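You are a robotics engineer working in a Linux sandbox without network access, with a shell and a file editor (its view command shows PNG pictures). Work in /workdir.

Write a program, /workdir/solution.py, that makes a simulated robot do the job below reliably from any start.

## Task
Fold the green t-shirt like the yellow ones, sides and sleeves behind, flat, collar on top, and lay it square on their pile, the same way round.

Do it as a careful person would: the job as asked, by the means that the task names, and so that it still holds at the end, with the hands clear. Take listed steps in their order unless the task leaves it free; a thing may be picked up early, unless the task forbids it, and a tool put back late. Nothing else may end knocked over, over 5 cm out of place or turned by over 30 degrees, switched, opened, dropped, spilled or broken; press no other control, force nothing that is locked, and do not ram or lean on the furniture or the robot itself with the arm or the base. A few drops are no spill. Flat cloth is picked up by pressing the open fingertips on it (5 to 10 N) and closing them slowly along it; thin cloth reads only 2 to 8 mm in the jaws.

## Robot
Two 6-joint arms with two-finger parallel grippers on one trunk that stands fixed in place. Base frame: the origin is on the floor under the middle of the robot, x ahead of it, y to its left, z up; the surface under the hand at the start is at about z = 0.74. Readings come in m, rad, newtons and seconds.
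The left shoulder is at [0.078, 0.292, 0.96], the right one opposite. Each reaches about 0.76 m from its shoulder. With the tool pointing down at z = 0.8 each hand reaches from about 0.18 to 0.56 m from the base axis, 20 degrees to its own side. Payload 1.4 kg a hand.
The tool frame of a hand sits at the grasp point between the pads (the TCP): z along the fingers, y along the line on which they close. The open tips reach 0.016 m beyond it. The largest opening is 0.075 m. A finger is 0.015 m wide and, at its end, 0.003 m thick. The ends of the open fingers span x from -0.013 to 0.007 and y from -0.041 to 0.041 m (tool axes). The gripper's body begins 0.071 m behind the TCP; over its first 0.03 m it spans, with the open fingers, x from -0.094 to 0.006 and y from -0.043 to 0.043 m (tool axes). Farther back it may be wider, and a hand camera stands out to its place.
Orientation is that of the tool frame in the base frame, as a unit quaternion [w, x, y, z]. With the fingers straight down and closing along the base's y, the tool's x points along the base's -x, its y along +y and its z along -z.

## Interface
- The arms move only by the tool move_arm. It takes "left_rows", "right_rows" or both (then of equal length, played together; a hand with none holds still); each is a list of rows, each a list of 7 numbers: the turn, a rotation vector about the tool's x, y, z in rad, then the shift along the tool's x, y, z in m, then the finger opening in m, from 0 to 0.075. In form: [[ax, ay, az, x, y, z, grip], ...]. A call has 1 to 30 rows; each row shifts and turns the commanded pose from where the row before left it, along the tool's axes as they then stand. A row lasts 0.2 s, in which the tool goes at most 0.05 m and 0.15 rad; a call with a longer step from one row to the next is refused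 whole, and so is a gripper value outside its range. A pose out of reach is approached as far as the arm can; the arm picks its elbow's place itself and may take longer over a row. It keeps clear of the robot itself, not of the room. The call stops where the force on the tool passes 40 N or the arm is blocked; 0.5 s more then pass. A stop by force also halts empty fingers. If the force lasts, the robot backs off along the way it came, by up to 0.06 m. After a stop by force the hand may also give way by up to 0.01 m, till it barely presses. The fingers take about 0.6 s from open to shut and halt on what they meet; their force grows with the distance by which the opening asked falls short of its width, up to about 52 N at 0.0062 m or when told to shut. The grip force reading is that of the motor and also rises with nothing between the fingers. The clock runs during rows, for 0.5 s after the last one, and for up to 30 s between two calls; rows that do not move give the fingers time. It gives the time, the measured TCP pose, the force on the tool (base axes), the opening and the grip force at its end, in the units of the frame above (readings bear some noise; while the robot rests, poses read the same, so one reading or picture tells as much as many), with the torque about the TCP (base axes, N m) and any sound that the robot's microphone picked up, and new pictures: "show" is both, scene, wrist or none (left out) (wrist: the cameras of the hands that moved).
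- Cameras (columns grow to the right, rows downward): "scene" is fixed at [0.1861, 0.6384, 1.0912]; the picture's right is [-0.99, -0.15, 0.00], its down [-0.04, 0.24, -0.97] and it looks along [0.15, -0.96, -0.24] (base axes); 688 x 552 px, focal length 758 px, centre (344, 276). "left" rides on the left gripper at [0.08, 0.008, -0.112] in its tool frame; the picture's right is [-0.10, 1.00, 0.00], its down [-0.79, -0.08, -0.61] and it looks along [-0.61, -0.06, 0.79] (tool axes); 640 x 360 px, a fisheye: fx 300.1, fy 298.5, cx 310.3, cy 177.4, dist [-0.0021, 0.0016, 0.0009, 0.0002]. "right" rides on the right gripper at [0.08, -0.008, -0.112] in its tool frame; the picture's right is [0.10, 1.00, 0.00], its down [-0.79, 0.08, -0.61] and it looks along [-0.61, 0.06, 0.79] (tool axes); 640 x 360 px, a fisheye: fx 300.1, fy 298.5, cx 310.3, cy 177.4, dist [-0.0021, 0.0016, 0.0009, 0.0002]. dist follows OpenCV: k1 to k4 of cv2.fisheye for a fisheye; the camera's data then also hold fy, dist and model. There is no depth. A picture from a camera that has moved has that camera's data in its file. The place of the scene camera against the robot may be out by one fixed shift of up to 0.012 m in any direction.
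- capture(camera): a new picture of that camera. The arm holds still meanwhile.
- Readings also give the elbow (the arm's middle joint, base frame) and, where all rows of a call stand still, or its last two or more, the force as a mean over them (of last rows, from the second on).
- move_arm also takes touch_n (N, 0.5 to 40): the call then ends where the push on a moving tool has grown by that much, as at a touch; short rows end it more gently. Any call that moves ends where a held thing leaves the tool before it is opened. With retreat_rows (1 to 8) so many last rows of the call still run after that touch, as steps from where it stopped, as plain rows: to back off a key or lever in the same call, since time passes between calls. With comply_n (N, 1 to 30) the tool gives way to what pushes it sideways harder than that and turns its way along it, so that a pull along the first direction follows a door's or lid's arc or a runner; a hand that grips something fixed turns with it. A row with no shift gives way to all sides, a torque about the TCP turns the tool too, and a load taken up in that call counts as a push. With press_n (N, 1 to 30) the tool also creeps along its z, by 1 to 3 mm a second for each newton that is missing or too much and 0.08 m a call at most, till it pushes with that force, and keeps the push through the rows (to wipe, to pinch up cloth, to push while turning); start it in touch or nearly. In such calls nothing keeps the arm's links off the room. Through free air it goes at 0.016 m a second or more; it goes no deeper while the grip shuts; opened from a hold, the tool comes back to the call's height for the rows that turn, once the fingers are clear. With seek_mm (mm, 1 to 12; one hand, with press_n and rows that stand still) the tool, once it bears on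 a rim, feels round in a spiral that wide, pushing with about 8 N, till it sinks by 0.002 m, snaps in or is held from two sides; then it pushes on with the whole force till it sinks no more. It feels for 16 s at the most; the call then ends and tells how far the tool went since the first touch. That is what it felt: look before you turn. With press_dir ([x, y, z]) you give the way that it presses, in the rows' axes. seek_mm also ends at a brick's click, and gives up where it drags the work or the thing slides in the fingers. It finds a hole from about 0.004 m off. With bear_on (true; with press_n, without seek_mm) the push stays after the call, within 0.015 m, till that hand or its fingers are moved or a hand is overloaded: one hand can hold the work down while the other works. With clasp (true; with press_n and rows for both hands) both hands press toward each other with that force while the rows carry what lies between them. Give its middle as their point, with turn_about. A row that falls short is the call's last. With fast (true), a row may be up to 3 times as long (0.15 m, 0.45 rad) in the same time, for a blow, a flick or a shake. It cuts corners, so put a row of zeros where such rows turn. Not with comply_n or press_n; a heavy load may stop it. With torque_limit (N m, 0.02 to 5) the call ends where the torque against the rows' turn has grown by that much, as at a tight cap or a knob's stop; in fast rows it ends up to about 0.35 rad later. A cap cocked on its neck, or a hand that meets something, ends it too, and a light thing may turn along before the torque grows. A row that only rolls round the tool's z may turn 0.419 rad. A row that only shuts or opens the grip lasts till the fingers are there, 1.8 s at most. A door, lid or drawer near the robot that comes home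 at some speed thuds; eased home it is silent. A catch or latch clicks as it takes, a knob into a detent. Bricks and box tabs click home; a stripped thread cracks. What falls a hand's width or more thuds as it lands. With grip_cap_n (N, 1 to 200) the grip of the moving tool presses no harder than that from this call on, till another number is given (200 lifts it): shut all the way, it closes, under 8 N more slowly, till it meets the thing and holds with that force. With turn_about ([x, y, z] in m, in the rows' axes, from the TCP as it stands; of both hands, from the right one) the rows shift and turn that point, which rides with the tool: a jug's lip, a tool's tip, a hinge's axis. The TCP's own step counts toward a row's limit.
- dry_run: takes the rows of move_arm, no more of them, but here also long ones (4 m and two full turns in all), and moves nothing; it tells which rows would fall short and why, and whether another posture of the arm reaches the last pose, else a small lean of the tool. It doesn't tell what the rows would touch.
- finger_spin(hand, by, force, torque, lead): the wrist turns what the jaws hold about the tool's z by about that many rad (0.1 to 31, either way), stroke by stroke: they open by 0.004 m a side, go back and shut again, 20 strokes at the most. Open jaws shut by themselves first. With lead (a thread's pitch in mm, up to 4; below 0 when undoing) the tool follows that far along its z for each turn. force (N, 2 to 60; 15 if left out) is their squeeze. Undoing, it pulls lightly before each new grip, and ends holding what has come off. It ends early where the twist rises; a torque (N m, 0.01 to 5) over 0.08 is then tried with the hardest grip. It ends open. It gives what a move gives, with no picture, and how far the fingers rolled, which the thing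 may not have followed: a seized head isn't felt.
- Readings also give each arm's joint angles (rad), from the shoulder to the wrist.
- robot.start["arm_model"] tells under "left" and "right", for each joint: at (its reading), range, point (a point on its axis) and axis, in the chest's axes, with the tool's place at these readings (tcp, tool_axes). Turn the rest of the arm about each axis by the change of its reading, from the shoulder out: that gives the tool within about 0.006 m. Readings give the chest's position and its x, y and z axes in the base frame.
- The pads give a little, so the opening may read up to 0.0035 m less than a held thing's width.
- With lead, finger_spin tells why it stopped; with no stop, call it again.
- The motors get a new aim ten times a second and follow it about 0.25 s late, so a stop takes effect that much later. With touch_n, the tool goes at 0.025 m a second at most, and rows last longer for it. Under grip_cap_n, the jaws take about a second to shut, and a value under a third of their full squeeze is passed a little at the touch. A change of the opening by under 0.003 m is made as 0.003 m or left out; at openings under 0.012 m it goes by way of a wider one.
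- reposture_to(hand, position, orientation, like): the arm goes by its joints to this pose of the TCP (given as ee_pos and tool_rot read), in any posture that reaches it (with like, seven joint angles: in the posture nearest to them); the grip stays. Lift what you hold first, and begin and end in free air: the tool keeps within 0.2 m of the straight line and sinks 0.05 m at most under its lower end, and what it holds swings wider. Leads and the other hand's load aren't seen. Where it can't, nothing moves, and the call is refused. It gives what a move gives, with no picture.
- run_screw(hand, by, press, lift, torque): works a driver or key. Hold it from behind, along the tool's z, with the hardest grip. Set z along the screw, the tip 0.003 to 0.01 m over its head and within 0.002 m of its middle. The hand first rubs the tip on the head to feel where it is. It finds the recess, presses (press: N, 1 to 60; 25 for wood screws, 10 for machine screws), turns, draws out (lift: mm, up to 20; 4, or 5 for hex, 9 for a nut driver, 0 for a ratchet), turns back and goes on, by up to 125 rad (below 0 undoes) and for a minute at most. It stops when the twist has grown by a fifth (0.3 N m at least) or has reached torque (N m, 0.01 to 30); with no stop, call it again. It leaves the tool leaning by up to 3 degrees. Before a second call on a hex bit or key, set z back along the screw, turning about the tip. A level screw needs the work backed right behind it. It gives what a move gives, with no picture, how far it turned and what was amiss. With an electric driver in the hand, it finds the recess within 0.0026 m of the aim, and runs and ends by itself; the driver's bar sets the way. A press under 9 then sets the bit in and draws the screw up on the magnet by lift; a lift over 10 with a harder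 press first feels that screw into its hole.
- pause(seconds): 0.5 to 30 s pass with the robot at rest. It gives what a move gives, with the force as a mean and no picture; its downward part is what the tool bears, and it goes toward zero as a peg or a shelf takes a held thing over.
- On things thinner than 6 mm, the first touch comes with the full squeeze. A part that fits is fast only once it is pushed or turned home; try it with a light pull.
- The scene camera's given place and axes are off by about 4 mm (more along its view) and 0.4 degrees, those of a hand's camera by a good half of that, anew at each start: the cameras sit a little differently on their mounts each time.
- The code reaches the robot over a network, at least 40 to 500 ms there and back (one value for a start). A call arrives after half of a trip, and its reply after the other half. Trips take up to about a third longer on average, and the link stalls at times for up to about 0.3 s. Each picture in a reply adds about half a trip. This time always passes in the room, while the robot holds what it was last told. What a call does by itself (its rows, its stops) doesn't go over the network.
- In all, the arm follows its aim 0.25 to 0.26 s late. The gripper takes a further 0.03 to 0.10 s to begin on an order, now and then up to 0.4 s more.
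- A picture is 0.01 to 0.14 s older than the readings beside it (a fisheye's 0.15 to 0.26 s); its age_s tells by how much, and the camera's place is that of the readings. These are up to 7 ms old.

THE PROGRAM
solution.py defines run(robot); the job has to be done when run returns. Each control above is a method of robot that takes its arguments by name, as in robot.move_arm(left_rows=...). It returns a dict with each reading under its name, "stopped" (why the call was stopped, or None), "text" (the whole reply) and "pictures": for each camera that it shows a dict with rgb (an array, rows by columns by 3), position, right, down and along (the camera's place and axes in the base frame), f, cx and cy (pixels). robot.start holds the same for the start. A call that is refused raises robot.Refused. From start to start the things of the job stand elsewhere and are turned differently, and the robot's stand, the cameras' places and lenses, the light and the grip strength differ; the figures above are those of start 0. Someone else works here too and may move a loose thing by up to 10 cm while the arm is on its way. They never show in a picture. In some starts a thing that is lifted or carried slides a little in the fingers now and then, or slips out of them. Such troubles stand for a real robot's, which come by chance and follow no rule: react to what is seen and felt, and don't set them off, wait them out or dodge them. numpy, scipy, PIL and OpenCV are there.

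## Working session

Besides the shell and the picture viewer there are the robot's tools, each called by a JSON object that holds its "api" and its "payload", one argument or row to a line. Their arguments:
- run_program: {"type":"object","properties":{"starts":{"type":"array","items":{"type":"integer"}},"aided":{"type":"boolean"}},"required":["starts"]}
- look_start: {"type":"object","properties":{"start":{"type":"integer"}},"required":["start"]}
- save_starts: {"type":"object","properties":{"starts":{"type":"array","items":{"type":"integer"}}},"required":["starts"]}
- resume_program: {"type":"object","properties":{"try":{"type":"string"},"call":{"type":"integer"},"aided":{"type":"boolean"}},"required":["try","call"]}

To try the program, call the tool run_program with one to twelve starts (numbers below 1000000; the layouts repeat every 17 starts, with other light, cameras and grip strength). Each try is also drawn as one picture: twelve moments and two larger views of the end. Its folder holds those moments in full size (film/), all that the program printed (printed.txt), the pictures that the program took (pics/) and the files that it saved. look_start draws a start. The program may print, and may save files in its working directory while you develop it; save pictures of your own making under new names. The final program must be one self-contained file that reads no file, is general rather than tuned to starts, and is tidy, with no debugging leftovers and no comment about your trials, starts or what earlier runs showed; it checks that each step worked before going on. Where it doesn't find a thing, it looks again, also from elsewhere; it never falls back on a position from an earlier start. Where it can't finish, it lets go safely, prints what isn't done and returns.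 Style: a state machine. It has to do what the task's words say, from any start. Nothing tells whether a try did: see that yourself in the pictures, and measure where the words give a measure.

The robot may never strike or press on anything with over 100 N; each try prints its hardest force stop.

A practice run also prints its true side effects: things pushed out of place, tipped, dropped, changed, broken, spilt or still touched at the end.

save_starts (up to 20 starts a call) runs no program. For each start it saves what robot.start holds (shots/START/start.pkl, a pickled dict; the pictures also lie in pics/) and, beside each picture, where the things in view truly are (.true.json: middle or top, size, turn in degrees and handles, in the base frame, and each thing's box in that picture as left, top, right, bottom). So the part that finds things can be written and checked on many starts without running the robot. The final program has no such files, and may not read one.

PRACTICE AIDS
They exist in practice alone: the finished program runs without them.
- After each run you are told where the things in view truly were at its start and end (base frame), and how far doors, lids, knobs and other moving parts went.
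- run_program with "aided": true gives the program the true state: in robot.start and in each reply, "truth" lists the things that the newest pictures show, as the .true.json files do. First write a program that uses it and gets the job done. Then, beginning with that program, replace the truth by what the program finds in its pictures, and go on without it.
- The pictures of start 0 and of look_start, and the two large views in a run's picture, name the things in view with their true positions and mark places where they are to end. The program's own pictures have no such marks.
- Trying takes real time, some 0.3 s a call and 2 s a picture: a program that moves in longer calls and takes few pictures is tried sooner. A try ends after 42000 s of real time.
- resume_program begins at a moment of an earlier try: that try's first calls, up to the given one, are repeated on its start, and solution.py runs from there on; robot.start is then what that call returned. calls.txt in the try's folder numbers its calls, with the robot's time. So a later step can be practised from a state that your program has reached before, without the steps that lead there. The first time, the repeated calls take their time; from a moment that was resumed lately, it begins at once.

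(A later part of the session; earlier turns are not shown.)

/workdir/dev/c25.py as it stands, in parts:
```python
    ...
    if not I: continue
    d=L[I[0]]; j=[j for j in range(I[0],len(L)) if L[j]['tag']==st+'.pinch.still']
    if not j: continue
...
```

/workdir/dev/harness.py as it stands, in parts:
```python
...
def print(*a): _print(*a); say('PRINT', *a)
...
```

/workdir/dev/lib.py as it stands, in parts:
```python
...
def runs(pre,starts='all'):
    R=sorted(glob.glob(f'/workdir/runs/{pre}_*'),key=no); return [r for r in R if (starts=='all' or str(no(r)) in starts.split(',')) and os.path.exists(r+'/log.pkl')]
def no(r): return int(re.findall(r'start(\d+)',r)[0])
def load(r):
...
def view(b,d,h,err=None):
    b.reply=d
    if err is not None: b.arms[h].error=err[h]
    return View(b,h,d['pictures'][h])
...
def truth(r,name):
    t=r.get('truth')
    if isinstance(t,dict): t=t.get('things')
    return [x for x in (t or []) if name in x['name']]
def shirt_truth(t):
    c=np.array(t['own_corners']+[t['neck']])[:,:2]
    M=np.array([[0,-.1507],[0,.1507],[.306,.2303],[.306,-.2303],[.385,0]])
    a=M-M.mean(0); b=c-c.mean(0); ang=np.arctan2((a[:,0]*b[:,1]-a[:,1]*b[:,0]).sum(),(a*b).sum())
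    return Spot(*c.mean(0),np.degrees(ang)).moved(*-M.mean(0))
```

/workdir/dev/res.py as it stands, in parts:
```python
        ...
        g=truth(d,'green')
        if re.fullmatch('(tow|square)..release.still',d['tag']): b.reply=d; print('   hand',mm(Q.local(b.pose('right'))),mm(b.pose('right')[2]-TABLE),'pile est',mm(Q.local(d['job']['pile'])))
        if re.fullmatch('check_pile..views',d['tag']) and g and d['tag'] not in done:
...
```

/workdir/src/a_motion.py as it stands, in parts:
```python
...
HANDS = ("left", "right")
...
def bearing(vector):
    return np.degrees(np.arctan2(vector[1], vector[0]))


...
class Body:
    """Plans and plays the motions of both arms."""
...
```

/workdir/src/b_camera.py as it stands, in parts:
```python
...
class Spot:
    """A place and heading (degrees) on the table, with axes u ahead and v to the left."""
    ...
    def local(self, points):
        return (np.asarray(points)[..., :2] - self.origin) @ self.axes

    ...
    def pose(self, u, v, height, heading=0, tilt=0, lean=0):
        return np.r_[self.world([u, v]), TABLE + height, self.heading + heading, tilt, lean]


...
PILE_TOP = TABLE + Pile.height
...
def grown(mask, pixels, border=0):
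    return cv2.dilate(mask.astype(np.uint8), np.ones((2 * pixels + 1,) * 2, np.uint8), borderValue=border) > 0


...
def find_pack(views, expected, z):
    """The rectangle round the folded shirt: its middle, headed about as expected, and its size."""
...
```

View /workdir/dev/v.png

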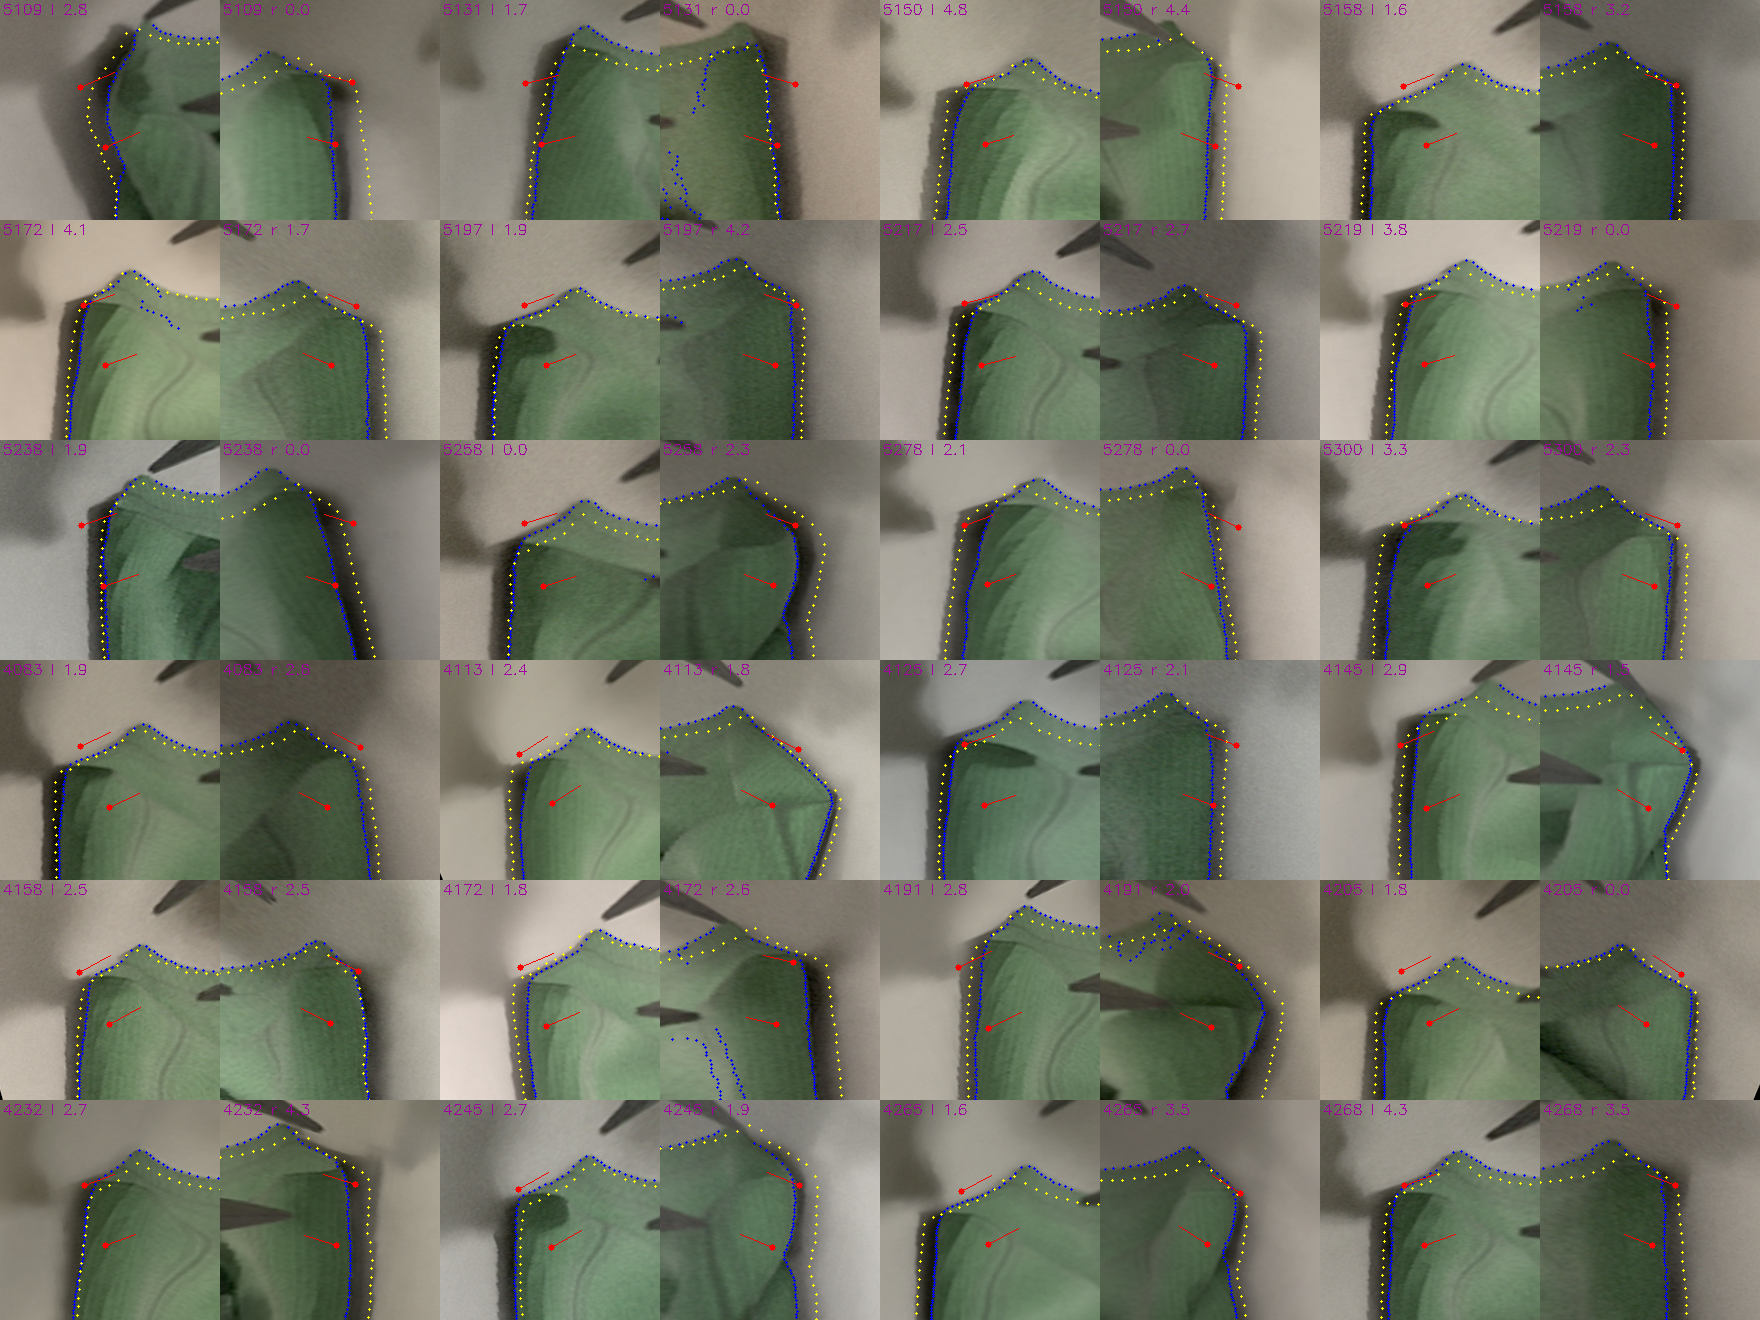

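```bash
cd /workdir/dev && cat > c26.py <<'E'
from lib import *
# usage: c26.py RUN: final pulls, hand motion against the pack's motion (pack frame before the pull)
mm=lambda a:str((np.asarray(a)*1000).round().astype(int).tolist()).replace(' ','').ljust(11)
for r in runs(*sys.argv[1:3]):
    L,b=load(r)
    def state(n):
        C=[d for d in L if d['tag']==f'check_pile{n}.views'][-2:]
        if len(C)<2: return None
        S,size=find_pack([view(b,d,'right') for d in C],Spot(*C[-1]['job']['pile']),PILE_TOP+.01); g=truth(C[-1],'green')
        return S,size,g and np.array([g[0]['centre'],g[0]['neck'],np.mean(g[0]['own_corners'][:2],0)])[:,:2]
    A=state(1)
    for n in (1,2,3):
        B=state(n+1)
        if not B or A[1][1]>.22: break
        H=[]
        for t in ('pinch.still','release.still'):
            b.reply=[d for d in L if d['tag']==f'square{n}.{t}'][-1]; H.append(b.pose('right'))
        P=A[0]; h0,h1=P.local(H[0]),P.local(H[1]); d=h1-h0; e=h0/np.linalg.norm(h0); lat=e[0]*d[1]-e[1]*d[0]
        t='' if not len(A[2]) else 'true mid %s neck %s hem %s turn %.1f'%(*[mm(x) for x in P.local(B[2])-P.local(A[2])],bearing(P.local(B[2][1:].mean(0))-h1)-bearing(P.local(A[2][1:].mean(0))-h0))
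        print(no(r),n,mm(A[1]),'hold',mm(h0),'move',mm(d),'lat %5.1f yaw %4.1f'%(1000*lat,H[1][3]-H[0][3]),'est',mm(P.local(B[0].origin)),'%5.1f'%(B[0].heading-P.heading),'fold %4.0f'%(1000*(P.local(B[0].origin)[0]-B[1][0]/2+A[1][0]/2)),mm(B[1]-A[1]),t); A=B
E
python c26.py 017
```

```text
5131 1 [179,177]   hold [-69,2]     move [-55,-34]   lat  35.8 yaw -0.1 est [-46,-10]    13.6 fold  -64 [36,6]      true mid [-63,-15]   neck [-52,12]    hem [-69,-8]    turn 14.9
5131 2 [215,183]   hold [-99,21]    move [3,8]       lat  -8.8 yaw -0.1 est [-18,6]       0.1 fold  -20 [4,0]       true mid [-19,5]     neck [-11,6]     hem [-19,5]     turn -1.7
5150 1 [172,173]   hold [-58,21]    move [-32,0]     lat  10.9 yaw  0.0 est [-31,8]       3.0 fold  -40 [18,5]      true mid [-43,6]     neck [-33,7]     hem [-43,7]     turn 2.7
5150 2 [190,178]   hold [-67,-38]   move [-4,-9]     lat   5.7 yaw -0.2 est [-8,-11]     -2.5 fold  -11 [6,2]       true mid [-11,-11]   neck [-13,-17]   hem [-12,-14]   turn -1.9
5158 1 [193,187]   hold [-82,-31]   move [-22,3]     lat -10.8 yaw -0.1 est [-25,-5]     -8.0 fold  -23 [-4,4]      true mid [-26,-7]    neck [-26,-25]   hem [-23,-17]   turn -8.2
5172 1 [173,181]   hold [-65,-28]   move [-40,-4]    lat -12.0 yaw -1.1 est [-35,-16]    -9.3 fold  -40 [9,-3]      true mid [-41,-13]   neck [-38,-31]   hem [-32,-19]   turn -8.2
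5197 1 [175,171]   hold [-76,-40]   move [-40,-7]    lat -12.3 yaw -0.9 est [-35,-20]   -11.1 fold  -45 [19,17]     true mid [-40,-17]   neck [-32,-30]   hem [-35,-22]   turn -7.1
5197 2 [194,188]   hold [-77,60]    move [-20,13]    lat   2.0 yaw  9.3 est [-9,7]        1.0 fold  -10 [0,1]       true mid [-12,11]    neck [-11,12]    hem [-11,10]    turn 0.3
5217 1 [176,176]   hold [-69,0]     move [-52,0]     lat   0.3 yaw  0.2 est [-56,-9]     -5.7 fold  -62 [13,10]     true mid [-60,-7]    neck [-53,-20]   hem [-53,-11]   turn -5.8
5238 1 [183,178]   hold [-75,-30]   move [-39,-27]   lat  10.2 yaw -0.1 est [-35,-22]    -1.8 fold  -45 [21,14]     true mid [-48,-28]   neck [-30,-31]   hem [-45,-26]   turn -0.7
5258 1 [197,203]   hold [-84,-38]   move [-27,-1]    lat -10.5 yaw  0.6 est [-37,-12]    -7.9 fold  -35 [-3,-4]     true mid [-37,-12]   neck [-40,-31]   hem [-36,-23]   turn -8.7
5300 1 [180,194]   hold [-77,-21]   move [-31,3]     lat -10.7 yaw -0.9 est [-31,-9]     -8.0 fold  -35 [9,7]       true mid [-34,-9]    neck [-38,-28]   hem [-30,-21]   turn -9.8
```

```bash
cd /workdir; ls runs/017_start5158/film | head -20; cd dev; python tags.py 4 300 017 5150,5158,5172,5300 "check_pile..views#-2/right/150,20,490,260" "check_pile..views/right/150,20,490,260" "square1.pinch.views/right/100,0,540,290" "square1.carry/right/100,0,540,290"
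```

```text
00_0s.png
01_19s.png
02_29s.png
03_49s.png
04_59s.png
05_77s.png
06_87s.png
07_103s.png
08_116s.png
09_143s.png
10_163s.png
11_181s.png
(1760, 1200)
```

View /workdir/dev/v.png

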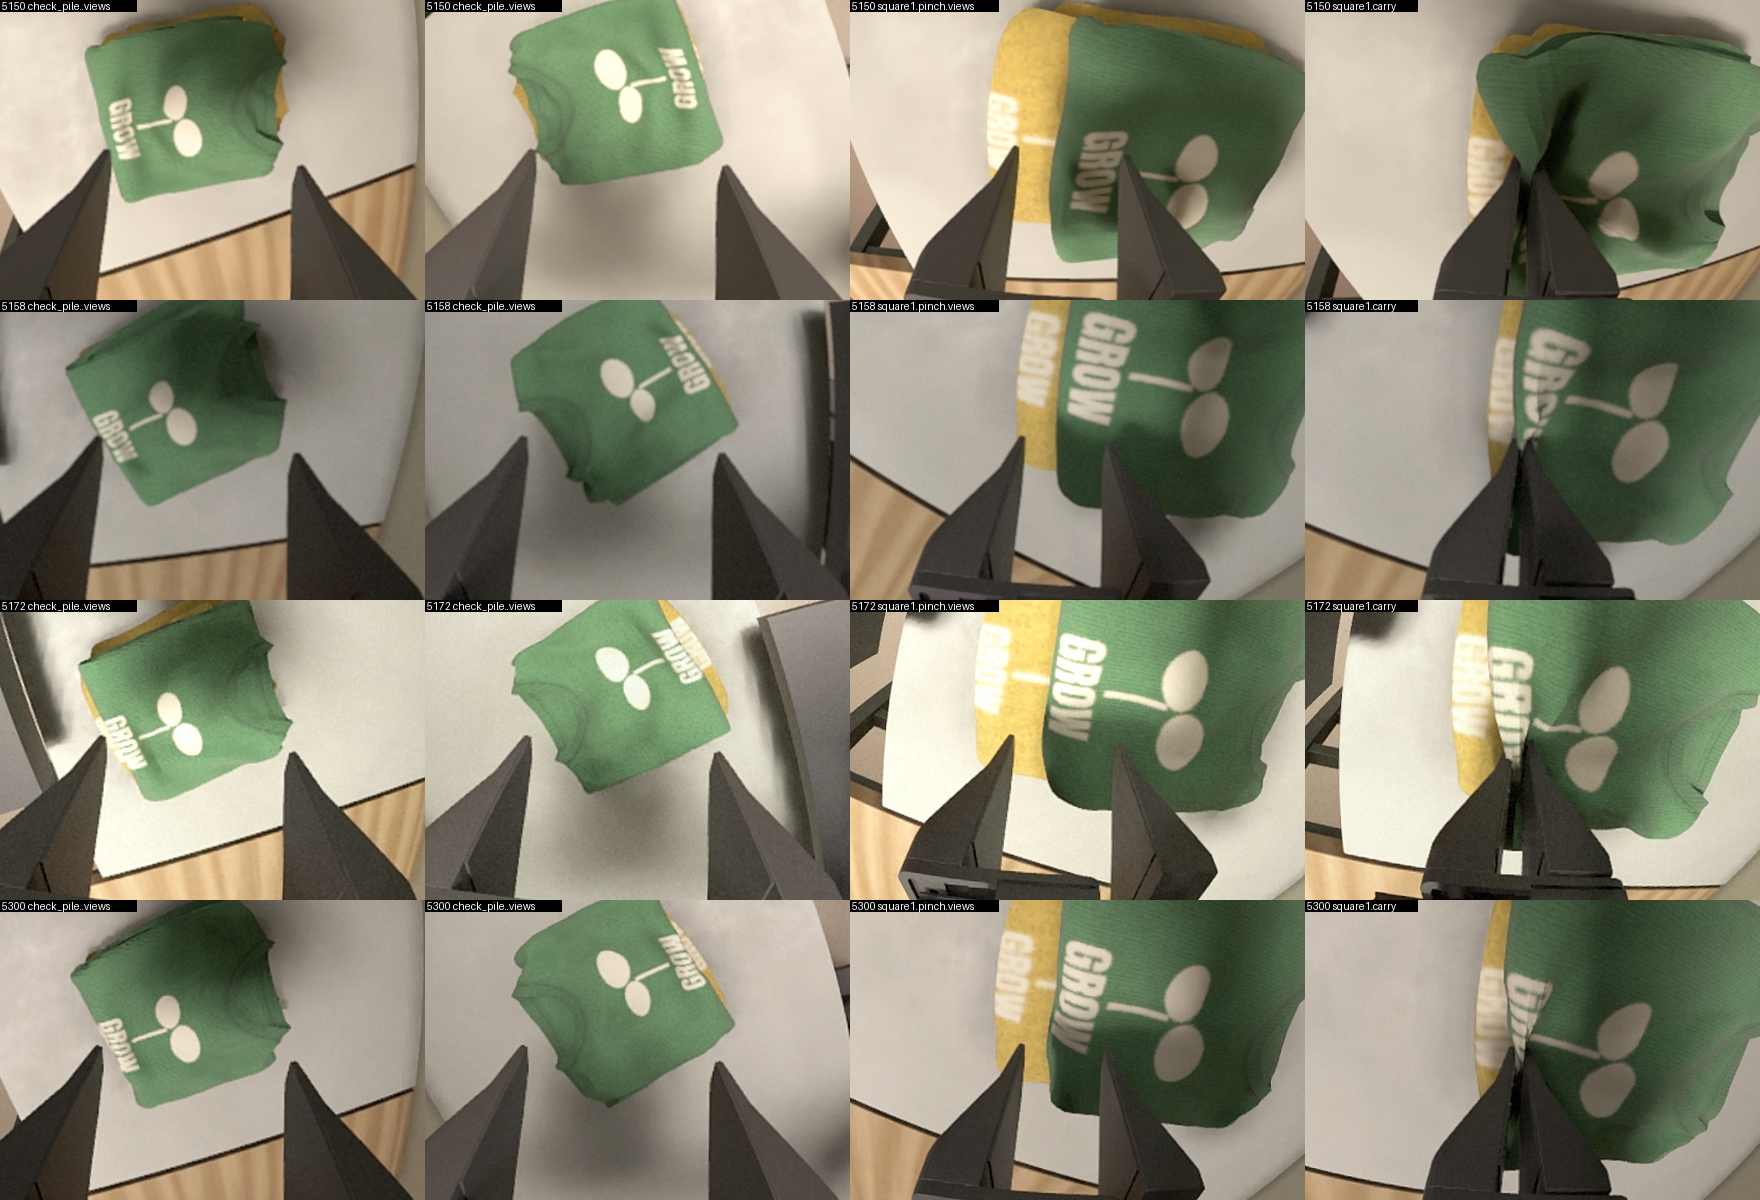

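View /workdir/runs/017_start5158/film.png

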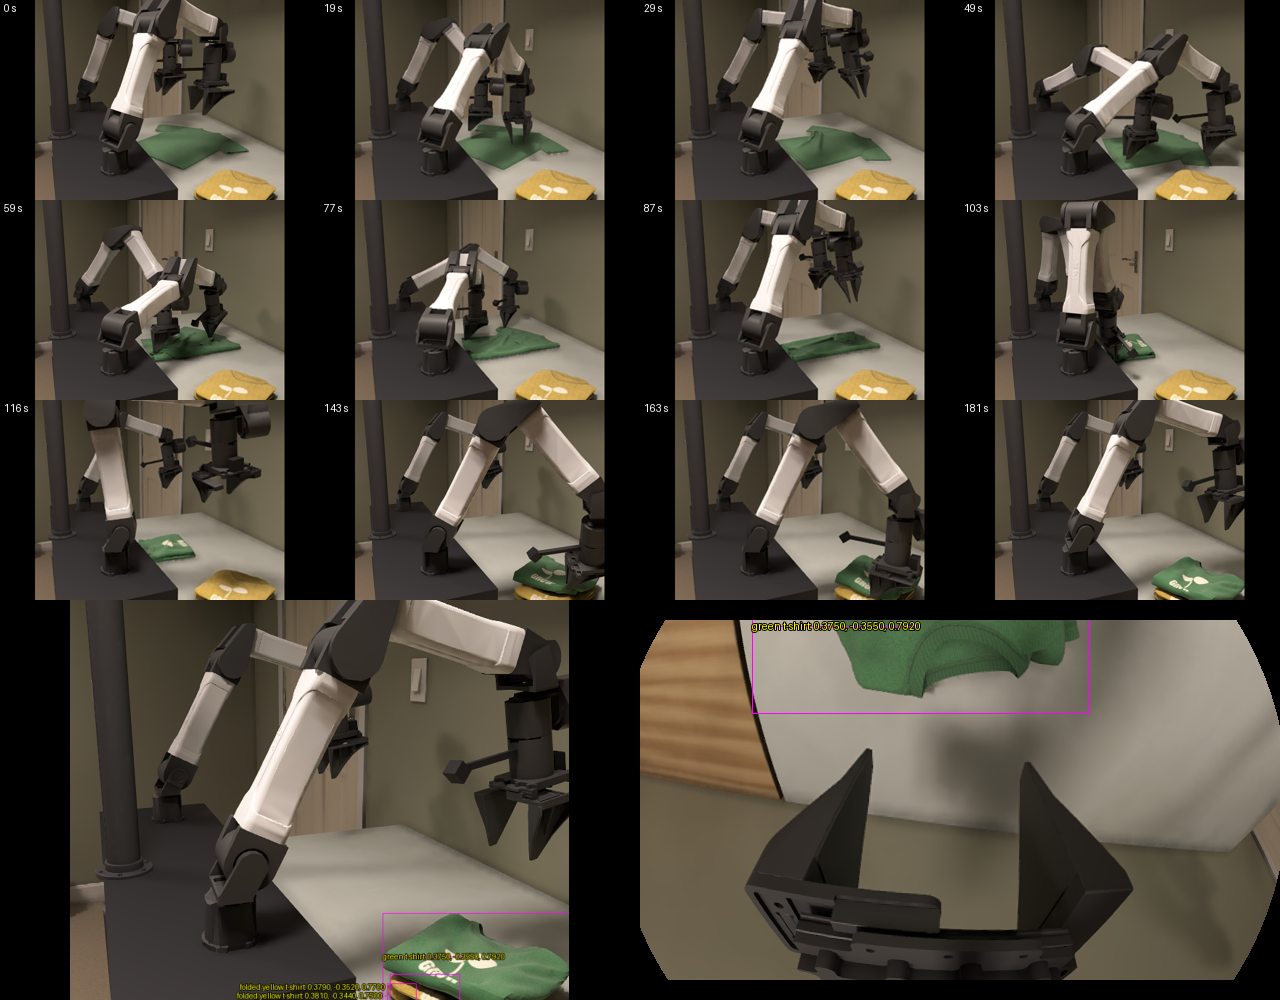

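```bash
cd /workdir/dev && python - <<'E'
from lib import *
for r in runs('017','5150,5158,5172,5197,5217,5258,5300'):
    L,b=load(r); d=[d for d in L if re.fullmatch('check_pile..views',d['tag'])][-1]; d0=[d for d in L if d['tag']=='check_pack1.views'][-1]
    if no(r)==5158: print(d['truth']); print(truth(L[0],'green'))
    for x in d0,d:
        g=truth(x,'green')[0]; print(no(r),{k:v for k,v in g.items() if k not in('corners','own_corners','neck','name','box','centre','boxes')})
E
```

```text
5150 {'top_z': 0.775, 'lies_open': 0.29}
5150 {'top_z': 0.817, 'lies_open': 0.29}
[{'name': 'green t-shirt', 'centre': [0.375, -0.355, 0.792], 'corners': [[0.262, -0.314, 0.785], [0.336, -0.463, 0.8], [0.489, -0.417, 0.79], [0.404, -0.23, 0.785]], 'top_z': 0.815, 'own_corners': [[0.431, -0.289, 0.79], [0.442, -0.332, 0.79], [0.386, -0.364, 0.788], [0.411, -0.322, 0.786]], 'lies_open': 0.3, 'neck': [0.465, -0.319, 0.782]}, {'name': 'folded yellow t-shirt', 'centre': [0.379, -0.352, 0.77], 'size': [0.18, 0.199, 0.02], 'yaw': -63.0, 'tilt': 0, 'foot_top_z': [0.76, 0.781]}, {'name': 'folded yellow t-shirt', 'centre': [0.381, -0.344, 0.75], 'size': [0.18, 0.199, 0.02], 'yaw': -65.0, 'tilt': 0, 'foot_top_z': [0.737, 0.762]}]
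[{'name': 'green t-shirt', 'centre': [0.439, 0.062, 0.742], 'corners': [[0.19, 0.111, 0.742], [0.318, -0.161, 0.742], [0.629, -0.104, 0.743], [0.433, 0.313, 0.743]], 'top_z': 0.748, 'own_corners': [[0.318, -0.161, 0.742], [0.19, 0.111, 0.742], [0.433, 0.313, 0.743], [0.629, -0.104, 0.743]], 'lies_open': 1.0, 'neck': [0.602, 0.138, 0.742]}]
5158 {'top_z': 0.779, 'lies_open': 0.3}
5158 {'top_z': 0.815, 'lies_open': 0.3}
5172 {'top_z': 0.779, 'lies_open': 0.27}
5172 {'top_z': 0.817, 'lies_open': 0.27}
5197 {'top_z': 0.777, 'lies_open': 0.28}
5197 {'top_z': 0.813, 'lies_open': 0.29}
5217 {'top_z': 0.778, 'lies_open': 0.27}
5217 {'top_z': 0.816, 'lies_open': 0.28}
5258 {'top_z': 0.775, 'lies_open': 0.32}
5258 {'top_z': 0.817, 'lies_open': 0.31}
5300 {'top_z': 0.778, 'lies_open': 0.29}
5300 {'top_z': 0.817, 'lies_open': 0.29}
```

```bash
cd /workdir/dev && cat > c27.py <<'E'
from lib import *
# colour of table and cloth in the look_over views
for r in runs('014')+runs('016')+runs('017'):
    L=pickle.load(open(r+'/log.pkl','rb'))
    class R: start=L[0]
    b=Body(R); d=[d for d in L if d['tag']=='survey1.views'][-1]; S=shirt_truth(truth(L[0],'green')[0]); s=str(no(r))
    for h in HANDS:
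        v=view(b,d,h); rgb=cv2.GaussianBlur(v.picture['rgb'].astype(np.float32),(0,0),.9); m=cv2.erode(v.masks['green'].astype(np.uint8),np.ones((9,9)))>0
        t=v.clear&~grown(v.masks['green']|v.masks['yellow'],5); t&=rgb[...,2]>np.percentile(rgb[...,2][t],60); w=np.median(rgb[t],0); 
        sc=lambda c:np.minimum(c[:,1]-c[:,0],c[:,1]-c[:,2])/(c[:,1]+8)
        s+=f' | table {w[1]:3.0f} r {w[0]/w[1]:.2f} b {w[2]/w[1]:.2f} green %.2f %.2f bal %.2f %.2f'%(*np.percentile(sc(rgb[m]),[2,50]),*np.percentile(sc(rgb[m]*w[1]/w),[2,50]))
    print(s)
E
python c27.py | sort -k6,6 | awk 'NR<=4||NR>=30'; python tags.py 4 250 017 5131,5172 "fold_half1.pinch.views#0/right" "fold_half1.pinch.views#0/left" "fold_side1.pinch.views#0/right" "fold_side2.pinch.views#0/right"
```

```text
4125 | table 150 r 1.00 b 0.97 green 0.21 0.28 bal 0.21 0.26 | table 133 r 1.01 b 0.94 green 0.27 0.29 bal 0.23 0.25
3097 | table 158 r 1.03 b 0.89 green 0.28 0.31 bal 0.23 0.26 | table 167 r 1.09 b 0.88 green 0.22 0.25 bal 0.24 0.27
4245 | table 151 r 1.03 b 0.95 green 0.26 0.30 bal 0.24 0.27 | table 149 r 1.04 b 0.94 green 0.27 0.29 bal 0.24 0.26
5238 | table 126 r 1.04 b 0.91 green 0.27 0.29 bal 0.21 0.24 | table 138 r 1.06 b 0.94 green 0.26 0.28 bal 0.24 0.26
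5158 | table 128 r 1.11 b 0.87 green 0.23 0.26 bal 0.23 0.25 | table 123 r 1.04 b 0.92 green 0.26 0.28 bal 0.25 0.28
5109 | table 124 r 1.12 b 0.91 green 0.24 0.27 bal 0.25 0.27 | table 147 r 1.06 b 0.92 green 0.23 0.26 bal 0.25 0.27
3152 | table 114 r 1.13 b 0.86 green 0.23 0.26 bal 0.23 0.25 | table 161 r 1.08 b 0.89 green 0.22 0.26 bal 0.24 0.27
4083 | table 110 r 1.14 b 0.84 green 0.23 0.26 bal 0.23 0.25 | table 122 r 1.08 b 0.88 green 0.23 0.26 bal 0.24 0.27
5172 | table 134 r 1.14 b 0.84 green 0.20 0.23 bal 0.25 0.27 | table 177 r 1.04 b 0.88 green 0.26 0.29 bal 0.25 0.27
5217 | table 123 r 1.14 b 0.89 green 0.24 0.27 bal 0.22 0.24 | table 132 r 1.05 b 0.93 green 0.25 0.28 bal 0.24 0.27
4158 | table 148 r 1.16 b 0.87 green 0.22 0.26 bal 0.25 0.27 | table 198 r 1.03 b 0.91 green 0.25 0.28 bal 0.24 0.27
(1776, 500)
```

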